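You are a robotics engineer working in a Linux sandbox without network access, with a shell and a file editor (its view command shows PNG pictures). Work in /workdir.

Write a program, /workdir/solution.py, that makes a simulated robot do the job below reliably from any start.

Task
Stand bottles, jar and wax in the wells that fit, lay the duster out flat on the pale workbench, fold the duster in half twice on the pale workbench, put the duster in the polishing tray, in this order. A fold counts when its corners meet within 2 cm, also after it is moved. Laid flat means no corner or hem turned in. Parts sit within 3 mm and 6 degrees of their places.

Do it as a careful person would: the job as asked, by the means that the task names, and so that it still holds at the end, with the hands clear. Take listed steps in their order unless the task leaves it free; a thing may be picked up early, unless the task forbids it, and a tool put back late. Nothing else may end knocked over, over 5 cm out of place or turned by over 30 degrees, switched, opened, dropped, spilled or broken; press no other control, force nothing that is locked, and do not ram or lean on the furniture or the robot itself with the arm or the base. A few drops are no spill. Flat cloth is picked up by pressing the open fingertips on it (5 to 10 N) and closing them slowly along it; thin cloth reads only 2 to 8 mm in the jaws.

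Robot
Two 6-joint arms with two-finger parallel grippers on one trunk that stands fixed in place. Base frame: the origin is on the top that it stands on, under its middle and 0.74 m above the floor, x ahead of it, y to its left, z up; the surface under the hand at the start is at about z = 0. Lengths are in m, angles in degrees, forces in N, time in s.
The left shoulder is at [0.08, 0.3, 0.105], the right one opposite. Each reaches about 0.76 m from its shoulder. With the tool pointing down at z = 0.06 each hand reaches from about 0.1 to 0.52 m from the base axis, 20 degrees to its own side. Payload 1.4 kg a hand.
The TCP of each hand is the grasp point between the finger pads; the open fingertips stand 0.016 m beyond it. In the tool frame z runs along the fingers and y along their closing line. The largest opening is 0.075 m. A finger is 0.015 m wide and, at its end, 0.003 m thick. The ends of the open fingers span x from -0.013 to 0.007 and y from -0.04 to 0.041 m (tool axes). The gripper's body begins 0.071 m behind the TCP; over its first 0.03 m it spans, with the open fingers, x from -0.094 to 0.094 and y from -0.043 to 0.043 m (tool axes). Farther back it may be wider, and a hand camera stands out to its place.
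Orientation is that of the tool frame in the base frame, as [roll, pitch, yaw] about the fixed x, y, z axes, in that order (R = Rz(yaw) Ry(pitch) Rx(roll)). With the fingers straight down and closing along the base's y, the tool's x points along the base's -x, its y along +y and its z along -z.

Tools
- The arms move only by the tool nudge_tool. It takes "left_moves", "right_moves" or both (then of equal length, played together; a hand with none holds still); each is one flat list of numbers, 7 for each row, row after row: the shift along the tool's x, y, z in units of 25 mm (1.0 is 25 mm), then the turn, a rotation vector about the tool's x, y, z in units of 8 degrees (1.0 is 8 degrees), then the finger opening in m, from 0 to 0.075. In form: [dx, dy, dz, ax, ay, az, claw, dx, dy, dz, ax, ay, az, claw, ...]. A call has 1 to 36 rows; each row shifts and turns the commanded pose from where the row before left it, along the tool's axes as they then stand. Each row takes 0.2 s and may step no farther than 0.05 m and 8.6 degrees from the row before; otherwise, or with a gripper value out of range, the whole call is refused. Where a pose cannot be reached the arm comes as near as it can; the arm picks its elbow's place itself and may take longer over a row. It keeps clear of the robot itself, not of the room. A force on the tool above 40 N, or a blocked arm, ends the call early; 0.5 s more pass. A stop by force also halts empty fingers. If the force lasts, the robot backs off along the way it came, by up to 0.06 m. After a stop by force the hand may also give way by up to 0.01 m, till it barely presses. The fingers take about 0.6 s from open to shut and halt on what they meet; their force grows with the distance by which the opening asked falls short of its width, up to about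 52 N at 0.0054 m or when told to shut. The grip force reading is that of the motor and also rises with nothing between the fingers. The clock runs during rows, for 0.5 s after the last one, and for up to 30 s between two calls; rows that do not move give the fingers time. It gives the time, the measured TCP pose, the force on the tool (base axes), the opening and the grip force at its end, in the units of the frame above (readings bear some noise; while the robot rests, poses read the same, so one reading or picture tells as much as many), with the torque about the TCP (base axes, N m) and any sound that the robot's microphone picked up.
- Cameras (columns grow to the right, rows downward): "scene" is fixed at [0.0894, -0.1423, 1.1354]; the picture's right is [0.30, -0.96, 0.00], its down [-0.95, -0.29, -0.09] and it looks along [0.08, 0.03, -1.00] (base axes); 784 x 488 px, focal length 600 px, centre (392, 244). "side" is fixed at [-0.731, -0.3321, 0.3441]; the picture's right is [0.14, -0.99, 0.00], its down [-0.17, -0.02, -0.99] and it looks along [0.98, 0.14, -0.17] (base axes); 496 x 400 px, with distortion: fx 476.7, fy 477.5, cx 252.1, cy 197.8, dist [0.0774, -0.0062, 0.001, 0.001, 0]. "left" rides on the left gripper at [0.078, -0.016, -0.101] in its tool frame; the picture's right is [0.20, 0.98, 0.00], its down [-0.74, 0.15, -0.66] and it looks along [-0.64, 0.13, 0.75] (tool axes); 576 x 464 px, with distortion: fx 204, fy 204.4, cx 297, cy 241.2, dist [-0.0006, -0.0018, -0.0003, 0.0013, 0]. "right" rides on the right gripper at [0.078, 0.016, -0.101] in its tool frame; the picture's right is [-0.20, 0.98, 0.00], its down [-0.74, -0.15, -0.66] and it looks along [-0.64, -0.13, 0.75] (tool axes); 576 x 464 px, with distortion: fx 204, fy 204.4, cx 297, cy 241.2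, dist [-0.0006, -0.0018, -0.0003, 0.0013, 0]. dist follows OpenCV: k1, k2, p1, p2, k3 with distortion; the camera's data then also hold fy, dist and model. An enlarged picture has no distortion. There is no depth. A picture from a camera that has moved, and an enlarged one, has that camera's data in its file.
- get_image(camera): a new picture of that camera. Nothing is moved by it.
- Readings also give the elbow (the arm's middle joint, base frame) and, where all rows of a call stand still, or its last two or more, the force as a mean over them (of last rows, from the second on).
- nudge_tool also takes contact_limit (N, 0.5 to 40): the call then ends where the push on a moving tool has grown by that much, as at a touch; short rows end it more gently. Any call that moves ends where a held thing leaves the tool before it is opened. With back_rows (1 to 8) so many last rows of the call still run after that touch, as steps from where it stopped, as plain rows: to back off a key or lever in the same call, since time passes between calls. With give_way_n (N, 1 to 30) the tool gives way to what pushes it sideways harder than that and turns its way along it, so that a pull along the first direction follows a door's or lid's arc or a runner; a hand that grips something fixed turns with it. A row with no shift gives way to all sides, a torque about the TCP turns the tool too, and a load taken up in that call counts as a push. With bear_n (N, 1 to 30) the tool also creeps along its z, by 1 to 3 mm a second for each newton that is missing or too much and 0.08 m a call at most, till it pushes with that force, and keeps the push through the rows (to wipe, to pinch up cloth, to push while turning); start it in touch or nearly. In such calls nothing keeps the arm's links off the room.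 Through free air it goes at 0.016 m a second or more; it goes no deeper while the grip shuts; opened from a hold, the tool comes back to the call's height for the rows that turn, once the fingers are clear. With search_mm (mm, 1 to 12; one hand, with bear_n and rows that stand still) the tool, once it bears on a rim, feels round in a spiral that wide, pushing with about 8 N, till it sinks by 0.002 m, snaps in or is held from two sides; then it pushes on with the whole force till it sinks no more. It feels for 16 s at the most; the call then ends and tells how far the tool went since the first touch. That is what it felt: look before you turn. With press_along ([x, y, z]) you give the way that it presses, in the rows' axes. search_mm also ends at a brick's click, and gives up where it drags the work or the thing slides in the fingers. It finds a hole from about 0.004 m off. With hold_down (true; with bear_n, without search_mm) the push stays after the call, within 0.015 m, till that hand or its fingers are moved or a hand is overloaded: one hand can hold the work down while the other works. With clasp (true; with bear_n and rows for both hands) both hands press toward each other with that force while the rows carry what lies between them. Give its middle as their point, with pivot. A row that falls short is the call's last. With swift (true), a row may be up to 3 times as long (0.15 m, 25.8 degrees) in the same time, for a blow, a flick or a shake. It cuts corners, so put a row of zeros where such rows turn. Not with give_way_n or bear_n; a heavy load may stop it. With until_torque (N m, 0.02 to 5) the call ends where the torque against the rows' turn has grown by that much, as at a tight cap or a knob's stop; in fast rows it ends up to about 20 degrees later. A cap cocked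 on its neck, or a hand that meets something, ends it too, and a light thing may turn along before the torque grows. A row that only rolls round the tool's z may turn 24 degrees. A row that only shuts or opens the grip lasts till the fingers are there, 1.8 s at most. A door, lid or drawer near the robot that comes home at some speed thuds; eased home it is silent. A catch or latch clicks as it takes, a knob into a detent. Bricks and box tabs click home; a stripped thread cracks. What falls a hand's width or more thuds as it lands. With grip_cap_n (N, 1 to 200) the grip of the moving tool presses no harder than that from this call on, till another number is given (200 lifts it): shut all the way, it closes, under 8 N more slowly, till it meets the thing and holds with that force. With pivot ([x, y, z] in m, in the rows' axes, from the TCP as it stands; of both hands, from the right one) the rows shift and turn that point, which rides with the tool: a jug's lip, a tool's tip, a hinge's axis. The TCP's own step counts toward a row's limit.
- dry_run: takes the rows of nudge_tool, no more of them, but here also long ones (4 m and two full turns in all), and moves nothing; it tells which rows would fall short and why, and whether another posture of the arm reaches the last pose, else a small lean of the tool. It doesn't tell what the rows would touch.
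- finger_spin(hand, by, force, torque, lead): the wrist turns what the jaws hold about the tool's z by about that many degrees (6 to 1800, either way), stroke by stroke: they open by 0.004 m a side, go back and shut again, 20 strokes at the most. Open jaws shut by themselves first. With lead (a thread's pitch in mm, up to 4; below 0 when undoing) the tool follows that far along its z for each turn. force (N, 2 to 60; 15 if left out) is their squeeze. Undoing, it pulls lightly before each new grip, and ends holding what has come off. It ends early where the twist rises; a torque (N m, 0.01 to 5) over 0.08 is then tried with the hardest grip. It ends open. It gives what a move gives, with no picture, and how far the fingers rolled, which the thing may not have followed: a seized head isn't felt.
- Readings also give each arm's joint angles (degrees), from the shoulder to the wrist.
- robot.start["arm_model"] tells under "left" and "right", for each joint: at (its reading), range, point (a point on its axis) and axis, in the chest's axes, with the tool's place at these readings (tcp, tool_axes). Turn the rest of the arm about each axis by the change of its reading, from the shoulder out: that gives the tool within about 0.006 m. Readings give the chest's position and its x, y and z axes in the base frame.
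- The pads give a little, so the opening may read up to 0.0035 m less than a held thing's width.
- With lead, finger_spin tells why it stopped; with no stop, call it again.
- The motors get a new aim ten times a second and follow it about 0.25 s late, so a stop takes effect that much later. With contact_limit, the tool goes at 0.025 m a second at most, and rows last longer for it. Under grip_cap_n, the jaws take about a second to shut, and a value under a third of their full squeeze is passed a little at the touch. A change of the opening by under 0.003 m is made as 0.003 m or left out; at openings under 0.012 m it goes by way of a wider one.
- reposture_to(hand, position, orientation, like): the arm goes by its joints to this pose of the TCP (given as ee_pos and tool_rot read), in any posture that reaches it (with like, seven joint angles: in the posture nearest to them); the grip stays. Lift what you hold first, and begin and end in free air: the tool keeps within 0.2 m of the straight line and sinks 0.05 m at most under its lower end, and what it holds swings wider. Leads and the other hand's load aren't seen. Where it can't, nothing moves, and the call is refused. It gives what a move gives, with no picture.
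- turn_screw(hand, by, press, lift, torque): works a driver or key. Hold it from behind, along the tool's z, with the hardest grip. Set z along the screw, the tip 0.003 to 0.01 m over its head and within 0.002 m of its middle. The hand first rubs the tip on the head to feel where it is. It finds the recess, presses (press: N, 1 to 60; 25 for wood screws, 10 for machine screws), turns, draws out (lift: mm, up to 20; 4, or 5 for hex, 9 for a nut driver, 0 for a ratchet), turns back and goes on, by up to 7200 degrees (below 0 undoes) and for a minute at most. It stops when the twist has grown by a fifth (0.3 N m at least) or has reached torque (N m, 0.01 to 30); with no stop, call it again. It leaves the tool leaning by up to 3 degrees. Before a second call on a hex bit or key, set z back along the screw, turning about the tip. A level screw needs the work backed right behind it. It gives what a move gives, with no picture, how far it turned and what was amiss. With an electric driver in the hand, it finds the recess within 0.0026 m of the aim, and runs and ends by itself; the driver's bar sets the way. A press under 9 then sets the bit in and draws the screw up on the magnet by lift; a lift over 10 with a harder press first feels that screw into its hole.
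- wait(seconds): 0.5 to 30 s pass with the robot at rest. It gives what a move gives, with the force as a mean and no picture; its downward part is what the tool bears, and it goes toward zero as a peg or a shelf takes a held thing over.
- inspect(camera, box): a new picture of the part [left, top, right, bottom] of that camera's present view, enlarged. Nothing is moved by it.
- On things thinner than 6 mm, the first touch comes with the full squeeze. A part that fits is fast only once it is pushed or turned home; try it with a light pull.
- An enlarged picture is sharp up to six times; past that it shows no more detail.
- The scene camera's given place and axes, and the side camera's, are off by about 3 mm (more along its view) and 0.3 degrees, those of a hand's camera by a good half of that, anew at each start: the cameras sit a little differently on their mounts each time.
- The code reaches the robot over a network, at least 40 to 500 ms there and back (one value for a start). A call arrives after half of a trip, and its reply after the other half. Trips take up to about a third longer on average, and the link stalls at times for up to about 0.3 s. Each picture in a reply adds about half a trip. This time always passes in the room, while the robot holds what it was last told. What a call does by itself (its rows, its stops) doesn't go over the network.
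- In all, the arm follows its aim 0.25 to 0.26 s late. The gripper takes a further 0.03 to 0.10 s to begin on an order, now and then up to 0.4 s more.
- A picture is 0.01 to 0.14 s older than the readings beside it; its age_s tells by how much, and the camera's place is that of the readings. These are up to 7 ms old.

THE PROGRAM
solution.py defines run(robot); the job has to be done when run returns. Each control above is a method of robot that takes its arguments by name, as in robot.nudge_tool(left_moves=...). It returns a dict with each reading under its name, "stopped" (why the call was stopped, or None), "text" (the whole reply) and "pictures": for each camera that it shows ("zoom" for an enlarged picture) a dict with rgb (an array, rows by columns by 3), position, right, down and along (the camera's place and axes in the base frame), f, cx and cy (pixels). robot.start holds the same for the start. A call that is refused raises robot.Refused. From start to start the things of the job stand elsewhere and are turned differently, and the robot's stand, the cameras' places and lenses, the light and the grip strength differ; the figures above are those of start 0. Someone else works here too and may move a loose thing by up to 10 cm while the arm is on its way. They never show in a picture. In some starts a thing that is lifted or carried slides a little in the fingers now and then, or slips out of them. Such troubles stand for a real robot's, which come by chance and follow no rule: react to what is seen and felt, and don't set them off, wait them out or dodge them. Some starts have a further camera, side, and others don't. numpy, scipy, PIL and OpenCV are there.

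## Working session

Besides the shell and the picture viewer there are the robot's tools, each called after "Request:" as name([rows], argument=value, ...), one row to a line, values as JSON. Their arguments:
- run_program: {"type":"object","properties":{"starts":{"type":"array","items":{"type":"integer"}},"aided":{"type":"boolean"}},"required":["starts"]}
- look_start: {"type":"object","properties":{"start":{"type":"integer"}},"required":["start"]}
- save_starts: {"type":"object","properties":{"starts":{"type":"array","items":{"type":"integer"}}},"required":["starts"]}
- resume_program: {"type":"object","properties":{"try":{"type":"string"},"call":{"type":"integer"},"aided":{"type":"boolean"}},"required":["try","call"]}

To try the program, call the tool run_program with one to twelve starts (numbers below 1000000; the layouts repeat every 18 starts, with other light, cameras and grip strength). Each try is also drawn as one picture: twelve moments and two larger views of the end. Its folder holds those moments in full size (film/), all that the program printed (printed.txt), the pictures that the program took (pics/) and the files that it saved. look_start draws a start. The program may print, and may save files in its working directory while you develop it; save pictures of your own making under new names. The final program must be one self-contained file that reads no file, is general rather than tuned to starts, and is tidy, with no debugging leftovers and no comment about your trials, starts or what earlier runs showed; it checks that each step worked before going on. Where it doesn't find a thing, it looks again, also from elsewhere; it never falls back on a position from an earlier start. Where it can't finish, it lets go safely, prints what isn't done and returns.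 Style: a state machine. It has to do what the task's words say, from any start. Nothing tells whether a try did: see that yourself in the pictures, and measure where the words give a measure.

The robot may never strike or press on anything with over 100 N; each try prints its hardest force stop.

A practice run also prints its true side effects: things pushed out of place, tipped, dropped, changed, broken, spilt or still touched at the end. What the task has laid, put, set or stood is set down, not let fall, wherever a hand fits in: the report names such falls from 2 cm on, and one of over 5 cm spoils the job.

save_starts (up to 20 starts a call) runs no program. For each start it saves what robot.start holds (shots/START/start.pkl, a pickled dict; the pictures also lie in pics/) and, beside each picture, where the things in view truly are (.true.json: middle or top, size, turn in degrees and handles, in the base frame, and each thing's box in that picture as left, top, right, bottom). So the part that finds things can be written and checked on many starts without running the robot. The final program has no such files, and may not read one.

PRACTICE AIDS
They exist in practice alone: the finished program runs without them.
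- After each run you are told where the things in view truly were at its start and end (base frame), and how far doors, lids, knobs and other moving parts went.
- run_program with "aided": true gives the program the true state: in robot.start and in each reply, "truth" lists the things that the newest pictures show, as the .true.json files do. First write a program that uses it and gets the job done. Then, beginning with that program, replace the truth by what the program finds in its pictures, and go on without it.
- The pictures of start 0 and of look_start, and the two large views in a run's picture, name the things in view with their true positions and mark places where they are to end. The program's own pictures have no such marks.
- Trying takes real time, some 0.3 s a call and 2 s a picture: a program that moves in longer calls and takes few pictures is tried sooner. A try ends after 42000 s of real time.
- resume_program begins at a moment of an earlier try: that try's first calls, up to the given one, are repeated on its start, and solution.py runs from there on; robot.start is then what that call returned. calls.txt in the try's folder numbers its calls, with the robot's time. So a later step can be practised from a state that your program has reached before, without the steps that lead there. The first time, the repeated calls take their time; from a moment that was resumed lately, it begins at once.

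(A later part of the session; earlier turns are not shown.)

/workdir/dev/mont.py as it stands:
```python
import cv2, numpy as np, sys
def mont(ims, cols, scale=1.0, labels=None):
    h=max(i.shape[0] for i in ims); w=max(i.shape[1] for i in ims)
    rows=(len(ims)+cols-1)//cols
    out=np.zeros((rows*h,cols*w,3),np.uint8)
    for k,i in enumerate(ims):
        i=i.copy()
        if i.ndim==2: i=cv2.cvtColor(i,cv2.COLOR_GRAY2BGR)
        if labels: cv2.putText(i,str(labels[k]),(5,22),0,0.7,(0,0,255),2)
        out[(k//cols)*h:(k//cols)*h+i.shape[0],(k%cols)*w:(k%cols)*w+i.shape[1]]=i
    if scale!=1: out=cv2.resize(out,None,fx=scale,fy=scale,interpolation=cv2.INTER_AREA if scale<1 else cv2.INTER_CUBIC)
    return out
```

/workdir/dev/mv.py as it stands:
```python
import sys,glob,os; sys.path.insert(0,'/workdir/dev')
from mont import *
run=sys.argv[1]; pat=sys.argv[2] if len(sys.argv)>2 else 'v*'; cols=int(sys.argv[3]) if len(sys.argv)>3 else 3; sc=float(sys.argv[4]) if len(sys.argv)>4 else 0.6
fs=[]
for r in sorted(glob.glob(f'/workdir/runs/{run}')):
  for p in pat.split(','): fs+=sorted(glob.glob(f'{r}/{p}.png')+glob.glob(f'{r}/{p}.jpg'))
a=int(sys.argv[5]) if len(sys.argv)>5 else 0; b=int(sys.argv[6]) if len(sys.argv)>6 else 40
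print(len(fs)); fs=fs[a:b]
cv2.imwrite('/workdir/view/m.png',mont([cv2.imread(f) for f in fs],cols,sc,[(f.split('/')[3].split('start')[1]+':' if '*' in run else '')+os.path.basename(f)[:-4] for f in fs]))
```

Request:
resume_program(try="085_start9", call=330, aided=true)

```text
start 9: the program ran to its end; ended at 719 s after 51 calls; force stops 0; side effects: none; picture: runs/089_start9/film.png
truly, at the start (base frame, m): polishing tray middle [0.243, -0.012, 0.014], turned 29.0 degrees; shellac bottle middle [0.284, 0.028, 0.054], turned 29.0 degrees; oil bottle middle [0.244, -0.119, 0.046], turned 29.0 degrees; pumice jar middle [0.323, -0.065, 0.034], turned 29.0 degrees; wax stick middle [0.201, -0.029, 0.044], turned 29.0 degrees; duster middle [0.294, 0.571, 0.017], its own corners [[0.241, 0.458, 0.001], [0.215, 0.587, 0.001], [0.411, 0.645, 0.001], [0.406, 0.59, 0.001]], 27% lying open; pale workbench top [0.16, 0.345, 0.0], turned -90.0 degrees; polishing tray top [0.26, -0.043, 0.006], turned 29.0 degrees
truly, at the end (base frame, m): polishing tray middle [0.279, -0.295, 0.014], turned 90.0 degrees; shellac bottle middle [0.162, -0.38, 0.054], turned 61.0 degrees; oil bottle middle [0.162, -0.325, 0.046], turned 78.0 degrees; pumice jar middle [0.162, -0.265, 0.034], turned 86.0 degrees; wax stick middle [0.162, -0.205, 0.044], turned 97.0 degrees; duster middle [0.296, 0.078, 0.004], its own corners [[0.39, 0.156, 0.001], [0.385, 0.146, 0.001], [0.394, 0.137, 0.001], [0.389, 0.153, 0.007]], 26% lying open; pale workbench top [0.16, 0.345, 0.0], turned -90.0 degrees; polishing tray top [0.315, -0.295, 0.006], turned 90.0 degrees
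```

```bash
cd /workdir; cut -c1-200 runs/089_start9/log.txt; python3 dev/mv.py 089_start9 'v*sidez,o*' 5 0.65
```

```text
333 see [[374,205,1],[373,-152,1],[374,-155,4],[374,199,6]] 0.51 top 0.006 share 0.50 [176,356,176,354] stray 4 whole 1 [357, 360, 7, 4, 351, 354]
339     stroke w 0.0432 z 1 len [321,315] d [0,7] [-2,1]
339      tip [359,27,1] [[384,188],[384,-133],[386,-134],[384,181]]
344     stroke w 0.0208 z 0 len [261,254] d [1,9] [-3,2]
344      tip [358,28,0] [[398,159],[398,-102],[401,-104],[397,150]]
349     shut w 0.0029 z 17 len [265,259] d [1,8] [-2,2]
349      w [0.0029, 0.0198] [362,25,17] [[399,160],[398,-105],[400,-107],[398,152]]
349    aside yaw  11 roll  -9 lean -19
359     over w 0.0029 z 28 len [257,249] d [2,10] [-3,2]
360   over [0.0029, 0.0746] ['[361,24,28]', '[225,25,17]'] [[402,151,1],[398,-106,1],[401,-108,4],[400,141,2]] [257, 259, 10, 4, 247, 249]
363     stroke w 0.0029 z 28 len [269,265] d [2,8] [-1,4]
363      tip [226,24,2] [[381,156],[381,-113],[382,-117],[379,148]]
368     shut w 0.0029 z 28 len [269,264] d [2,8] [-1,3]
368      w [0.0029, 0.0022] [224,24,19] [[381,156],[377,-113],[378,-116],[379,148]]
370   hang [0.0029, 0.0022] ['[361,25,176]', '[224,25,169]'] [[367,24,20],[346,18,25],[356,3,30],[365,31,32]] [22, 25, 14, 18, 24, 29]
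372   out [0.0029, 0.0022] ['[360,263,169]', '[224,263,166]'] [[367,250,15],[366,250,19],[381,241,26],[369,261,25]] [4, 19, 15, 18, 12, 23]
374   touch [0.0029, 0.0022] ['[361,167,130]', '[223,168,123]'] [[377,212,1],[372,204,1],[382,192,1],[377,209,3]] [9, 20, 3, 15, 7, 17]
376   laid [0.0029, 0.0022] ['[360,25,19]', '[224,32,15]'] [[389,156,1],[385,146,1],[394,137,1],[388,153,7]] [10, 19, 6, 12, 9, 18]
378   released [0.0304, 0.0298] ['[363,-52,72]', '[225,-50,64]'] [[390,156,1],[385,146,1],[394,137,1],[389,153,7]] [11, 19, 6, 12, 10, 17]
381 see [[390,156,1],[385,146,1],[394,137,1],[389,153,7]] 0.26 top 0.027 share 0.24 [169,174,184,174] stray 10 whole 1 [11, 19, 6, 12, 10, 17]
14
```

View /workdir/view/m.png

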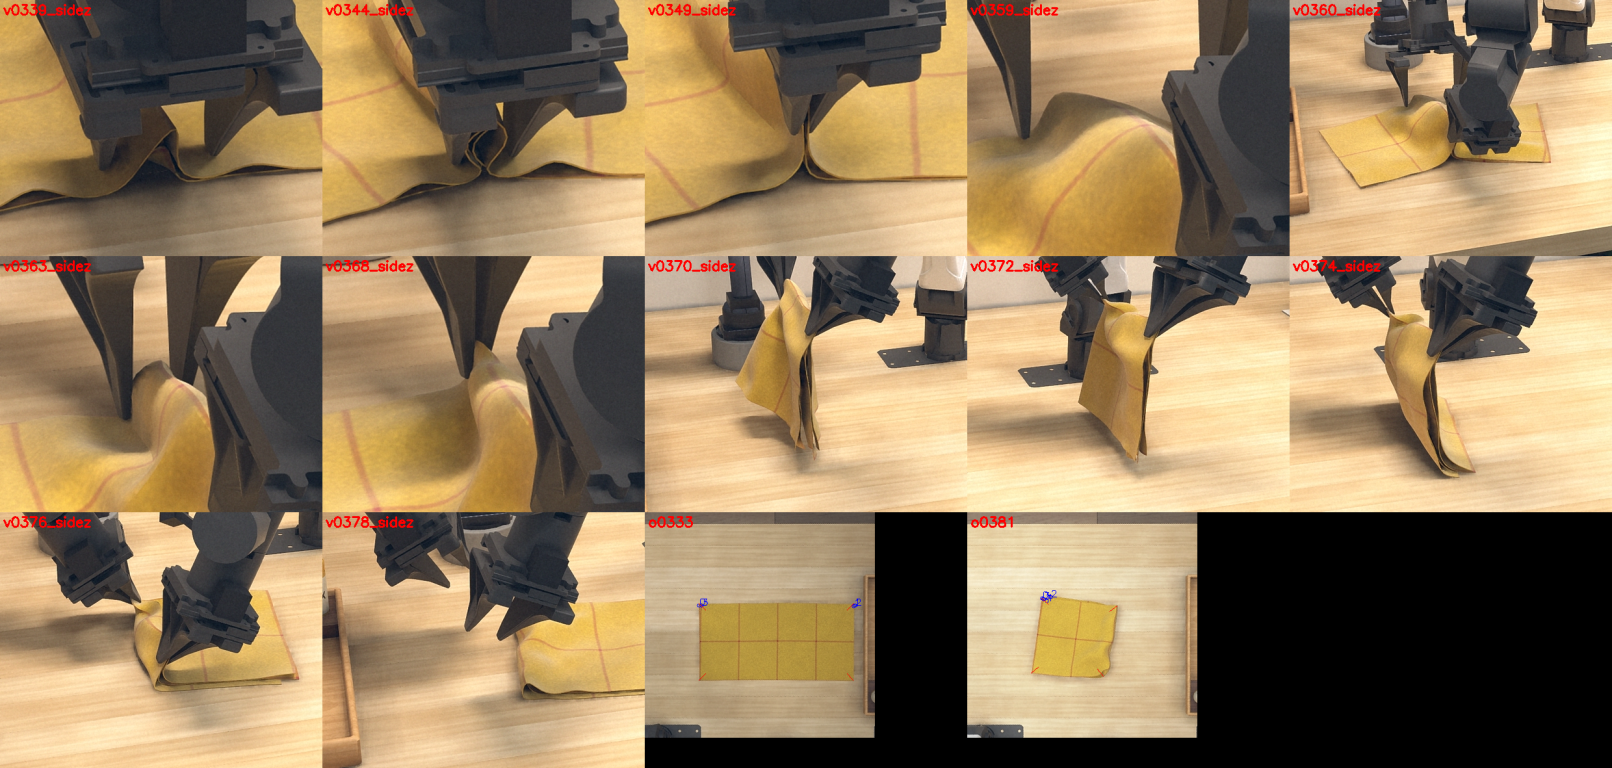

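```bash
cd /workdir; cat dev/f2.py; wc -l parts/*.py
```

```text
from w import *
def peek(F,tag,at,size=0.2,top=0.06):
    rig=F.rig; pts=np.array([vec(at[:2]+np.array([a*.11,b*size]),z) for a in(-1,1) for b in(-1,1) for z in(0,top)])
    if 'side' in G.side: rig.close_up('side',G.side['side'],pts)
    else: rig.close_up('scene',rig.scene,pts)
    log(' ',tag,[float(a.reading('width')) for a in rig.arms],[mm(a.tip()) for a in rig.arms],mm(corners()),gaps())
GIVE=(3,10,4)
def ridge(F,outline,gather=0.07,bias=0.0,force=7,end=0.09):
    sheet=Sheet(outline); right,left=sheet.ends(vec(0,1)); along=unit(left-right); middle=sheet.middle+bias*toward(heading(along)-90)
    P=F.hands.together(*(F.hands.pinches(arm,middle+arm.side*(end+gather/2)*along,heading(along)-90,OPEN,-arm.side*gather/2*along) for arm in F.rig.arms))
    log('ridge',[(mm(p.spot),p.lean) for p in P])
    F.hands.come_down(P)
    steps=np.linspace(0,1,9); F.hands.press(P,vec([0]*9,steps,1,1),None,force)
    peek(F,'pushed',middle)
    F.rig.rise(F.rig.arms,0.07); peek(F,'left',middle)
def wishes(F,spots,z,w,yaw=0): return [Wish(arm,vec(spots[arm is F.near],z),upright(yaw),w,GIVE) for arm in F.rig.arms]
def straddle(F,outline,z=0.02,bias=0.0):
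    sheet=Sheet(outline); closed,loose=sheet.ends(vec(1,0)); across=unit(loose-closed); off=vec(0,bias*F.side); arms=F.rig.arms
    spots=[closed+0.022*across+off,loose-0.019*across+off]
    course=grant(F.room,[wishes(F,spots,h,OPEN,heading(across)) for h in(z,0.045,0.07,0.09)])[::-1]
    log('straddle',mm(spots))
    for arm,pose in zip(arms,course[0]): F.room.travel(arm,arm.joints_for(*pose),OPEN)
    F.rig.follow(arms,course[1:3],step=0.015); F.rig.settle(arms,course[2])
    F.rig.follow(arms,course[3:],step=0.01); F.rig.settle(arms,course[3]); peek(F,'down',sheet.middle)
    F.rig.hold(arms,vec(np.arange(0.069,0.0125,-0.007),0,0,0),12); F.rig.hold(arms,rows=2,grip_cap_n=40); F.rig.hold(arms,grip_cap_n=200); peek(F,'shut',sheet.middle)
    for a in arms: a.holding=True
    return spots
def abreast(F,x,span,stations):
    return grant(F.room,[wishes(F,[vec(x+k*span/2,F.side*y) for k in(-1,1)],z,w) for y,z,w in stations])
def lay(F,spots,L=0.15):
    (x,y),span=np.mean(spots,0)*[1,F.side],dist(*spots)+0.003; arms=F.rig.arms
    lift=[(y,z,0) for z in(0.04,0.08,0.13,L+0.025)]
    lay=[(y,z,0) for y,z in((0.1,L+0.025),(0.18,L+0.022),(0.265,L+0.018),(0.26,L+0.003),(0.17,L-0.022),(0.11,0.09),(0.06,0.045),(0.025,0.015))]
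    leave=[(0.01,0.02,0.03),(-0.02,0.022,0.03),(-0.045,0.028,0.03),(-0.05,0.07,0.03)]
    course=abreast(F,x,span,lift+lay+leave)
    F.hands.run(arms,lines(arms,course[:4]+course[3:4]*3,0.02,7.5)); peek(F,'hang',vec(x,y*F.side),0.12,0.2)
    F.hands.run(arms,lines(arms,course[4:7]+course[6:7]*3,0.025,7.5)); peek(F,'out',vec(x,0.25*F.side),0.12,0.2)
    F.hands.run(arms,lines(arms,course[7:9],0.015,7.5)); peek(F,'touch',vec(x,0.2*F.side),0.12,0.16)
    F.hands.run(arms,lines(arms,course[9:-4],0.02,7.5))
    F.release(course[-4:],0.03)
def start(robot,run,n):
    job,name=load_job(robot,run,n); G.side={'side':load(glob.glob(f'/workdir/shots/{run.split("start")[1]}/pics/*side.png')[0])} if glob.glob(f'/workdir/shots/{run.split("start")[1]}/pics/*side.png') else {}
    G.rec.start=dict(G.rec.start,pictures=dict(G.rec.start.get('pictures',{}),**G.side)); install(); return job
def lag(F,tag,at,pic=True):
    rig=F.rig; pts=np.array([vec(at[:2]+np.array([a*.03,b*.05]),z) for a in(-1,1) for b in(-1,1) for z in(0,0.045)])
    rig.close_up('side',G.side['side'],pts); C=corners(); o=np.argsort(C[:,1]); lo,hi=sorted(o[:2]),sorted(o[2:])
    log('   ',tag,'w',float(F.near.reading('width')),'z',mm(F.near.tip()[2]),'len',mm([C[0,1]-C[1,1],C[3,1]-C[2,1]]),'d',mm((C[0]-C[3])[:2]),mm((C[1]-C[2])[:2]))
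def trial(F,spot,yaw,ends,force,z,pace=0.005):
    H,arm=F.hands,F.near; log('trial',mm(spot),ends,force,z); p=F.upright_pinch(arm,spot,yaw,OPEN)
    if arm.tip()[2]>0.1: F.come_over(p,0.014)
    else: arm.hold(OPEN,2); arm.follow([p.pose(0.014)]); arm.settle(*p.pose(0.014))
    arm.follow([p.pose(0.006)],step=0.008); lag(F,'before',spot)
    for end in ends:
        arm.hold(OPEN,3); H.stroke([p],closing(OPEN,end,pace),force); arm.follow([p.pose(z)]*2,step=0.008); lag(F,'stroke',spot)
    ws=vec(np.arange(end-0.008,0.013,-0.008),0,0,0); arm.hold(ws,len(ws)); arm.hold(rows=2,grip_cap_n=40); arm.hold(grip_cap_n=200); lag(F,'shut',spot)
    arm.follow([p.pose(0.06)],step=0.015); lag(F,'up',vec(spot,0)); arm.follow([p.pose(0.012)],step=0.015)
    for k,w in enumerate((0.025,0.025,0.03)):
        arm.follow([p.pose(0.014)]); arm.hold(w,2); arm.follow([p.pose(0.005)],step=0.008); H.stroke([p],[w]*7+list(np.arange(w,OPEN,0.007))+[OPEN]*2,6)
    arm.follow([p.pose(0.03)],step=0.015); lag(F,'undone',spot)
def come_over(F,pinch,height,hold_z=0.03):
    arm,other,pose=pinch.arm,F.rig.other(pinch.arm),pinch.pose(height)
    ws=[Wish(arm,vec(pinch.spot,0.065),pinch.R,pinch.width,(10,10,10))]
    if other.holding:
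        place=vec(other.tip()[:2],hold_z)
        aside=grant(F.room,[[Wish(other,place,upright(other.attitude[0]),give=(3,10,3)),Wish(arm,vec(pinch.spot,0.008),pose[1],pinch.width,FIXED)]])[0][0]
        log('   aside',ang(aside[1])); other.follow([aside],step=0.015); other.settle(*aside); ws.append(Wish(other,place,aside[1],give=FIXED))
    F.room.travel(arm,arm.joints_for(*grant(F.room,[ws])[0][0]),pinch.width)
    arm.follow([pose],step=0.015); arm.settle(*pose)
def ang(Rm):
    yaw=heading(Rm[:,1])-90; roll=np.degrees(np.arcsin(Rm[2,1])); z=rot_z(-yaw)@Rm[:,2]
    return 'yaw%4d roll%4d lean%4d'%(yaw,roll,np.degrees(np.arctan2(z[0],-z[2])))
def ruck2(F,p,ends,z):
    H,arm=F.hands,p.arm; come_over(F,p,0.016); arm.follow([p.pose(0.006)],step=0.008); lag(F,'before',p.spot)
    for k,end in enumerate(ends):
        if k: arm.follow([p.pose(0.018)]*2,step=0.008); arm.hold(OPEN,3); arm.follow([p.pose(0.007)],step=0.008)
        H.stroke([p],closing(OPEN,end,0.005),8); lag(F,'stroke',p.spot)
    arm.follow([p.pose(z+0.005)]*2,step=0.008); lag(F,'raised',p.spot)
    arm.hold(0.0,3); H.clamp([p],0.0); lag(F,'shut',p.spot); log('   w',[float(a.reading('width')) for a in F.rig.arms])
def take2(F,o,ends_e,ends_c,z=0.018,bias=0.0,lean_c=0):
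    closed,loose=Sheet(o).ends(vec(1,0)); v=unit(loose-closed); off=vec(0,bias*F.side)
    spots=[closed+0.022*v+off,loose-0.018*v+off]
    ruck2(F,F.upright_pinch(F.near,spots[1],heading(v),OPEN),ends_e,z)
    ruck2(F,Pinch(F.far,spots[0],heading(v),lean_c,OPEN),ends_c,z)
    return spots
def strokes(F,p,ends):
    H,arm=F.hands,p.arm; arm.follow([p.pose(0.006)],step=0.008)
    for k,end in enumerate(ends):
        if k: arm.follow([p.pose(0.018)]*2,step=0.008); arm.hold(OPEN,3); arm.follow([p.pose(0.007)],step=0.008)
        H.stroke([p],closing(OPEN,end,0.005),8); lag(F,'stroke',p.spot); log('     tip',mm(arm.tip()),mm(corners()[:,:2]))
def shut(F,p,z,lean):
    arm=p.arm; q=Pinch(arm,p.spot,p.yaw,lean,OPEN)
    arm.follow([p.pose(z+0.005),q.pose(z+0.002)],step=0.008); arm.settle(*q.pose(z))
    for k in range(4):
        arm.hold(vec(0.013,0,0,0),4); F.hands.clamp([q],0.0); lag(F,'shut',p.spot); log('     w',[float(a.reading('width')) for a in F.rig.arms],mm(arm.tip()),mm(corners()[:,:2]))
        if arm.reading('width')<0.005: break
        arm.hold(0.025,2); arm.follow([(q.pose(z)[0]+[0,0.005*(-1)**k,0],q.pose(z)[1])])
def take3(F,o,ends_e,ends_c,z=0.018,bias=0.0,lean_e=-42,lean_c=10,lean_c2=30):
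    closed,loose=Sheet(o).ends(vec(1,0)); v=unit(loose-closed); off=vec(0,bias*F.side)
    spots=[closed+0.022*v+off,loose-0.018*v+off]
    p=F.upright_pinch(F.near,spots[1],heading(v),OPEN); F.come_over(p,0.016); strokes(F,p,ends_e); shut(F,p,z,lean_e)
    p=Pinch(F.far,spots[0],heading(v),lean_c,OPEN); arm=F.far
    log('   gaps',[mm(F.room.clearance(arm,arm.joints_for(*p.pose(h)),OPEN,touching=True)) for h in(0,0.03,0.065)],mm(F.room.clearance(F.near,F.near.motor_joints(),0,touching=True,others=False)))
    ws=[Wish(arm,vec(p.spot,0.065),p.R,OPEN,(10,10,10)),Wish(F.near,F.near.tip(),F.near.pose()[1],give=FIXED)]
    F.room.travel(arm,arm.joints_for(*grant(F.room,[ws])[0][0]),OPEN); arm.follow([p.pose(0.016)],step=0.015); arm.settle(*p.pose(0.016))
    strokes(F,p,ends_c); shut(F,p,z,lean_c2)
    return spots
def shut(F,p,z):
    arm=p.arm; arm.follow([p.pose(z+0.005)]*2,step=0.008)
    for k in range(4):
        ws=vec(np.arange(arm.width-0.004,0.0125,-0.004),0,0,0); arm.hold(ws,len(ws)); F.hands.clamp([p],0.0); lag(F,'shut',p.spot); log('     w',[float(a.reading('width')) for a in F.rig.arms],mm(arm.tip()),mm(corners()[:,:2]))
        if arm.reading('width')<0.005: break
        arm.hold(0.025,2); arm.follow([(p.pose(z+0.005)[0]+[0,0.005*(-1)**k,0],p.pose(z)[1])])
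def take3(F,o,ends_e,ends_c,z=0.018,bias=0.0,lean_c=20):
    closed,loose=Sheet(o).ends(vec(1,0)); v=unit(loose-closed); off=vec(0,bias*F.side)
    spots=[closed+0.022*v+off,loose-0.018*v+off]
    p=F.upright_pinch(F.near,spots[1],heading(v),OPEN); F.come_over(p,0.016); strokes(F,p,ends_e); shut(F,p,z)
    p=Pinch(F.far,spots[0],heading(v),lean_c,OPEN); arm=F.far
    aside=grant(F.room,[[Wish(F.near,vec(spots[1],0.025),upright(heading(v)),give=(3,10,3)),Wish(arm,vec(p.spot,0.012),p.R,OPEN,FIXED)]])[0][0]
    log('   aside',ang(aside[1])); F.near.follow([aside],step=0.015); F.near.settle(*aside)
    held=Wish(F.near,vec(spots[1],0.025),aside[1],give=FIXED)
    way=[c[0] for c in grant(F.room,[[Wish(arm,vec(p.spot-[0,dy*F.side],h),p.R,OPEN,(10,10,10)),held] for dy,h in((0,0.05),(0.03,0.07),(0.08,0.09))])][::-1]
    F.room.travel(arm,arm.joints_for(*way[0]),OPEN); arm.follow(way[1:]+[p.pose(0.018)],step=0.015); arm.settle(*p.pose(0.018)); lag(F,'over',p.spot); peek(F,'over',p.spot+[0.07,0])
    strokes(F,p,ends_c); shut(F,p,z)
    return spots
   162 parts/10_base.py
   275 parts/20_arm.py
   322 parts/30_tray.py
   238 parts/40_room.py
   123 parts/50_slide.py
   153 parts/55_wells.py
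   191 parts/60_cloth.py
   187 parts/70_hands.py
   174 parts/80_spread.py
   202 parts/85_fold.py
   153 parts/90_job.py
  2180 total
```

```bash
cd /workdir; cat parts/85_fold.py
```

```text
# ------------------------------------------- folding the duster and putting it away

HALF, HEM_DEPTH, PACKET = SIDE / 2, 0.03, 0.002
STRIP_X, FOLD_EDGE_Y, LOADING_Y = 0.215, 0.02, -0.135


def is_flat(outline):
    return outline.share > 0.92 and Sheet(outline).fits(SIDE, SIDE, 0.017, 0.02, 0.011)


def is_strip(outline):
    return Sheet(outline).fits(SIDE, HALF, 0.02, 0.012, 0.014)


def is_packet(outline):
    return Sheet(outline).fits(HALF, HALF, 0.022, 0.015, 0.016)


class Wish:
    """Where a hand's fingertips are to be, and the tool axes liked there.

    Give tells how readily the hand turns away from these: about the vertical, the closing line and the tool's x.
    """

    def __init__(self, arm, place, R, width=0.0, give=(4, 10, 12)):
        self.arm, self.place, self.R, self.width, self.give = arm, place, R, width, np.array(give, float)

    def pitched(self, angle):
        """The turns that swing the fingertips outward by about that angle."""
        turn = self.R.T @ vec(toward(self.arm.bearing(self.place) - 90), 0) * angle
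        return vec(0, turn[1], turn[0]) / self.give * (self.give > 1)

    def pose(self, turns):
        a, b, c = turns * self.give
        R = rot_z(a) @ self.R @ rot_y(b) @ rot_x(c)
        return self.place - R @ FINGERTIP, R


FIXED = 0.01, 0.01, 0.01


def grant(room, stations):
    """For each station's wishes, the nearest poses that the arms can take side by side."""
    def lacks(wishes, turns):
        parts, balls = [], []
        for wish, own in zip(wishes, turns.reshape(-1, 3)):
            q = wish.arm.joints_for(*wish.pose(own))
            gap = room.clearance(wish.arm, q, wish.width, touching=True, others=False)
            parts += [6 - np.minimum(q - JOINT_LOW, JOINT_HIGH - q), 7 - 1000 * gap]
            balls.append(wish.arm.spheres(q, wish.width))
        return np.maximum(vec(*parts, 32 - 1000 * ball_gap(*balls) if len(balls) == 2 else 0), 0)

    def best(wishes, firsts):
        fits = [least_squares(lambda x: vec(x - 5, 3 * lacks(wishes, x - 5)), first + 5, max_nfev=60, xtol=1e-4, ftol=1e-3)
                for first in firsts]
        return min(fits, key=lambda fit: fit.cost).x - 5

    course, turns, random = [], None, np.random.default_rng(0)
    for wishes in stations:
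        if turns is not None:
            turns = best(wishes, [turns])
        if turns is None or lacks(wishes, turns).max() > 1:
            turns = best(wishes, [vec(*(wish.pitched(angle) for wish in wishes)) + random.normal(0, 1, 3 * len(wishes))
                                  for angle in range(0, 56, 5)])
        if lacks(wishes, turns).max() > 3:
            raise Setback(f"the hands cannot get to {np.round(wishes[0].place, 2)}")
        course.append([wish.pose(own) for wish, own in zip(wishes, turns.reshape(-1, 3))])
    return course


class Folder:
    """Folds the duster by lifting it along the line of the fold and laying it down, and draws it into the tray."""

    def __init__(self, hands):
        self.hands, self.room, self.rig = hands, hands.room, hands.rig
        self.side = self.room.open_side
        self.near, self.far = self.rig.arms[::self.side]

    def fold_sheet(self, outline):
        """The first fold: it leaves a strip that lies across the robot's front with its open edge away."""
        hands, arms = self.hands, self.rig.arms
        right, left = Sheet(outline).ends(vec(0, 1))
        along = unit(left - right)
        spots = outline.on_check_line(left - 0.015 * along, -along), outline.on_check_line(right + 0.015 * along, along)
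        turn, span = heading(spots[0] - spots[1]) - 90, dist(*spots) + 0.004
        pinches = hands.together(*(hands.pinches(arm, spot, turn - 90 * arm.side, PINCH) for arm, spot in zip(arms, spots)))
        if pinches is None:
            raise Setback("the middles of the duster's sides are out of reach")
        hands.take(pinches)
        hands.carry(arms, [bar(np.mean(spots, 0), 0.19, span, (-90, 90), turn)], 0.02)
        stations = (0.29, 0.19), (0.3, 0.16), (0.12, 0.07), (0.05, 0.025), (0, 0.008)
        hands.carry(arms, [bar(vec(STRIP_X + x, 0.025 * self.side), z, span, (-90, 90)) for x, z in stations])
        hands.let_go(arms, 0.02)

    def come_over(self, pinch, height):
        """Bring a hand over its spot, the other tilting away if it already holds the cloth."""
        arm, other, pose = pinch.arm, self.rig.other(pinch.arm), pinch.pose(height)
        wishes = [Wish(arm, vec(pinch.spot, 0.065), pinch.R, pinch.width, (10, 10, 10))]
        if other.holding:
            place = vec(other.tip()[:2], 0.025)
            aside = grant(self.room, [[Wish(other, place, upright(other.attitude[0])),
                                       Wish(arm, vec(pinch.spot, 0.008), pose[1], pinch.width, FIXED)]])[0][0]
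            other.follow([aside], step=0.015)
            other.settle(*aside)
            wishes.append(Wish(other, place, aside[1], give=FIXED))
        self.room.travel(arm, arm.joints_for(*grant(self.room, [wishes])[0][0]), pinch.width)
        if arm.follow([pose], step=0.015):
            raise Setback("the fingers met something on their way down")
        arm.settle(*pose)

    def upright_pinch(self, arm, spot, yaw, width, **options):
        for lean in sorted(range(-12, 13, 3), key=abs):
            pinch = Pinch(arm, spot, yaw, lean, width, **options)
            if slack(arm.joints_for(*pinch.pose(0.022))) > 3:
                return pinch
        raise Setback(f"the {arm.name} hand cannot stand upright on the duster")

    def ruck(self, pinch):
        """Take both layers: short strokes make them stand up between the fingers, which then close in the air."""
        hands, arm = self.hands, pinch.arm
        self.come_over(pinch, 0.014)
        arm.follow([pinch.pose(0.006)], step=0.008)
        for end in (0.045, 0.04):
            arm.hold(OPEN, 3)
            hands.stroke([pinch], closing(OPEN, end, 0.005), 8)
            arm.follow([pinch.pose(0.012)] * 2, step=0.008)
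        arm.hold(np.array([0.032, 0.024, 0.016, 0, 0, 0]), 6)
        hands.clamp([pinch], 0.0)

    def grip_hem(self, pinch):
        """Take an edge of the packet, one finger on the bench and one on the cloth."""
        self.come_over(pinch, 0.022)
        pinch.arm.follow([pinch.pose(0.011)], step=0.008)
        self.hands.stroke([pinch], closing(pinch.width), 6)
        self.hands.clamp([pinch], 0.012)

    def abreast(self, x, span, stations):
        """The poses of both hands, one behind the other along x, for stations (y, z, opening)."""
        return grant(self.room, [[Wish(arm, vec(x + (span if arm is self.near else -span) / 2, self.side * y, z), upright(0), width)
                                  for arm in self.rig.arms] for y, z, width in stations])

    def release(self, course, width):
        """Open the fingers while moving on, so that the held edge drops ahead."""
        arms = self.rig.arms
        paths = lines(arms, course, 0.006, 7.5)
        self.rig.play(arms, paths, np.minimum(0.013 + 0.01 * np.arange(len(paths[0])), width))
        for arm in arms:
            arm.holding = False

    def fold_strip(self, outline):
        """The second fold: it leaves a packet with the new fold toward the tray."""
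        closed, loose = Sheet(outline).ends(vec(1, 0))
        across, longer_on_top = unit(loose - closed), vec(0, 0.003 * self.side)
        spots = (outline.on_check_line(loose - 0.018 * across, -across) + longer_on_top,
                 outline.on_check_line(closed + 0.022 * across, across) + 2 * longer_on_top)
        pinches = [self.upright_pinch(arm, spot, heading(spots[0] - spots[1]), OPEN) for arm, spot in zip((self.near, self.far), spots)]
        (x, y), span = np.mean(spots, 0) * [1, self.side], dist(*spots) + 0.003
        lift = [(y, z, 0) for z in (0.03, 0.08, 0.13, 0.17)]
        lay = [(y, z, 0) for y, z in ((0.1, 0.17), (0.17, 0.165), (0.25, 0.16), (0.245, 0.135), (0.15, 0.09), (0.08, 0.05), (0.045, 0.025), (0.025, 0.013))]
        leave = [(0.01, 0.02, 0.03), (-0.02, 0.022, 0.03), (-0.045, 0.028, 0.03), (-0.05, 0.07, 0.03)]
        course = self.abreast(x, span, lift + lay + leave)
        for pinch in pinches:
            self.ruck(pinch)
        self.hands.run(self.rig.arms, lines(self.rig.arms, course[:4] + course[3:4] * 3, 0.02, 7.5))
        self.hands.run(self.rig.arms, lines(self.rig.arms, course[4:-4], 0.025, 7.5))
        self.release(course[-4:], 0.03)

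    def loading_place(self):
        """Where the tray stands to take the packet, and the x of the middle of its free floor there."""
        yaw = self.room.tray.yaw + wrap(90 - self.room.tray.yaw, 180)
        offset = (rot_z(yaw)[:2, :2] @ FREE_FLOOR)[0]
        return vec(0.3 - 0.6 * offset, self.side * LOADING_Y, yaw), 0.3 + 0.4 * offset

    def misplacement(self, sheet):
        """The way from where the packet lies to where both hands reach its fold and the tray can come alongside."""
        return vec(self.loading_place()[1] - sheet.middle[0], self.side * FOLD_EDGE_Y - sheet.ends(vec(0, self.side))[0][1])

    def push_packet(self, sheet):
        pinch = next(self.hands.pinches(self.near, sheet.middle, 0, OPEN, self.misplacement(sheet)), None)
        if pinch is None:
            raise Setback("the folded duster is out of reach")
        self.hands.push([pinch])

    def draw_into_tray(self, outline):
        """Take the packet by its fold, draw it over the rim, and lay it on the tray's floor."""
        corners = Sheet(outline).corners
        inner, outer = sorted(corners[np.argsort(self.side * corners[:, 1])[:2]], key=lambda corner: corner[0])
        along, width = unit(outer - inner), HEM_DEPTH + 0.007
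        inward = self.side * toward(heading(along) + 90)
        pinches = [self.upright_pinch(arm, outline.edge_from(place, inward) + (HEM_DEPTH - width / 2) * inward, heading(along),
                                      width, drift=inward * width / 2, step=PACKET)
                   for arm, place in ((self.near, outer - 0.021 * along), (self.far, inner + 0.021 * along))]
        (x, y), span = (pinches[0].end + pinches[1].end) / 2 * [1, self.side], dist(pinches[0].end, pinches[1].end) + 0.002
        goal_x, end = self.room.tray.to_base(vec(FREE_FLOOR, 0))[:2] * [1, self.side] - [0, 0.068]
        lift = self.abreast(x, span, [(y + 0.003, 0.03, 0), (y + 0.01, 0.06, 0)])
        draw = [(stop, 0.065, 0) for stop in np.linspace(y - 0.03, end + 0.03, 5)] + [(end + 0.008, 0.04, 0), (end, 0.024, 0)]
        course = self.abreast(goal_x, span, draw + [(end - 0.01, 0.034, 0.026), (end - 0.02, 0.05, 0.026), (end - 0.02, 0.09, 0.026)])
        for pinch in pinches:
            self.grip_hem(pinch)
        self.hands.run(self.rig.arms, lines(self.rig.arms, lift + course[:-3], 0.015, 7.5))
        self.release(course[-3:], 0.026)
```

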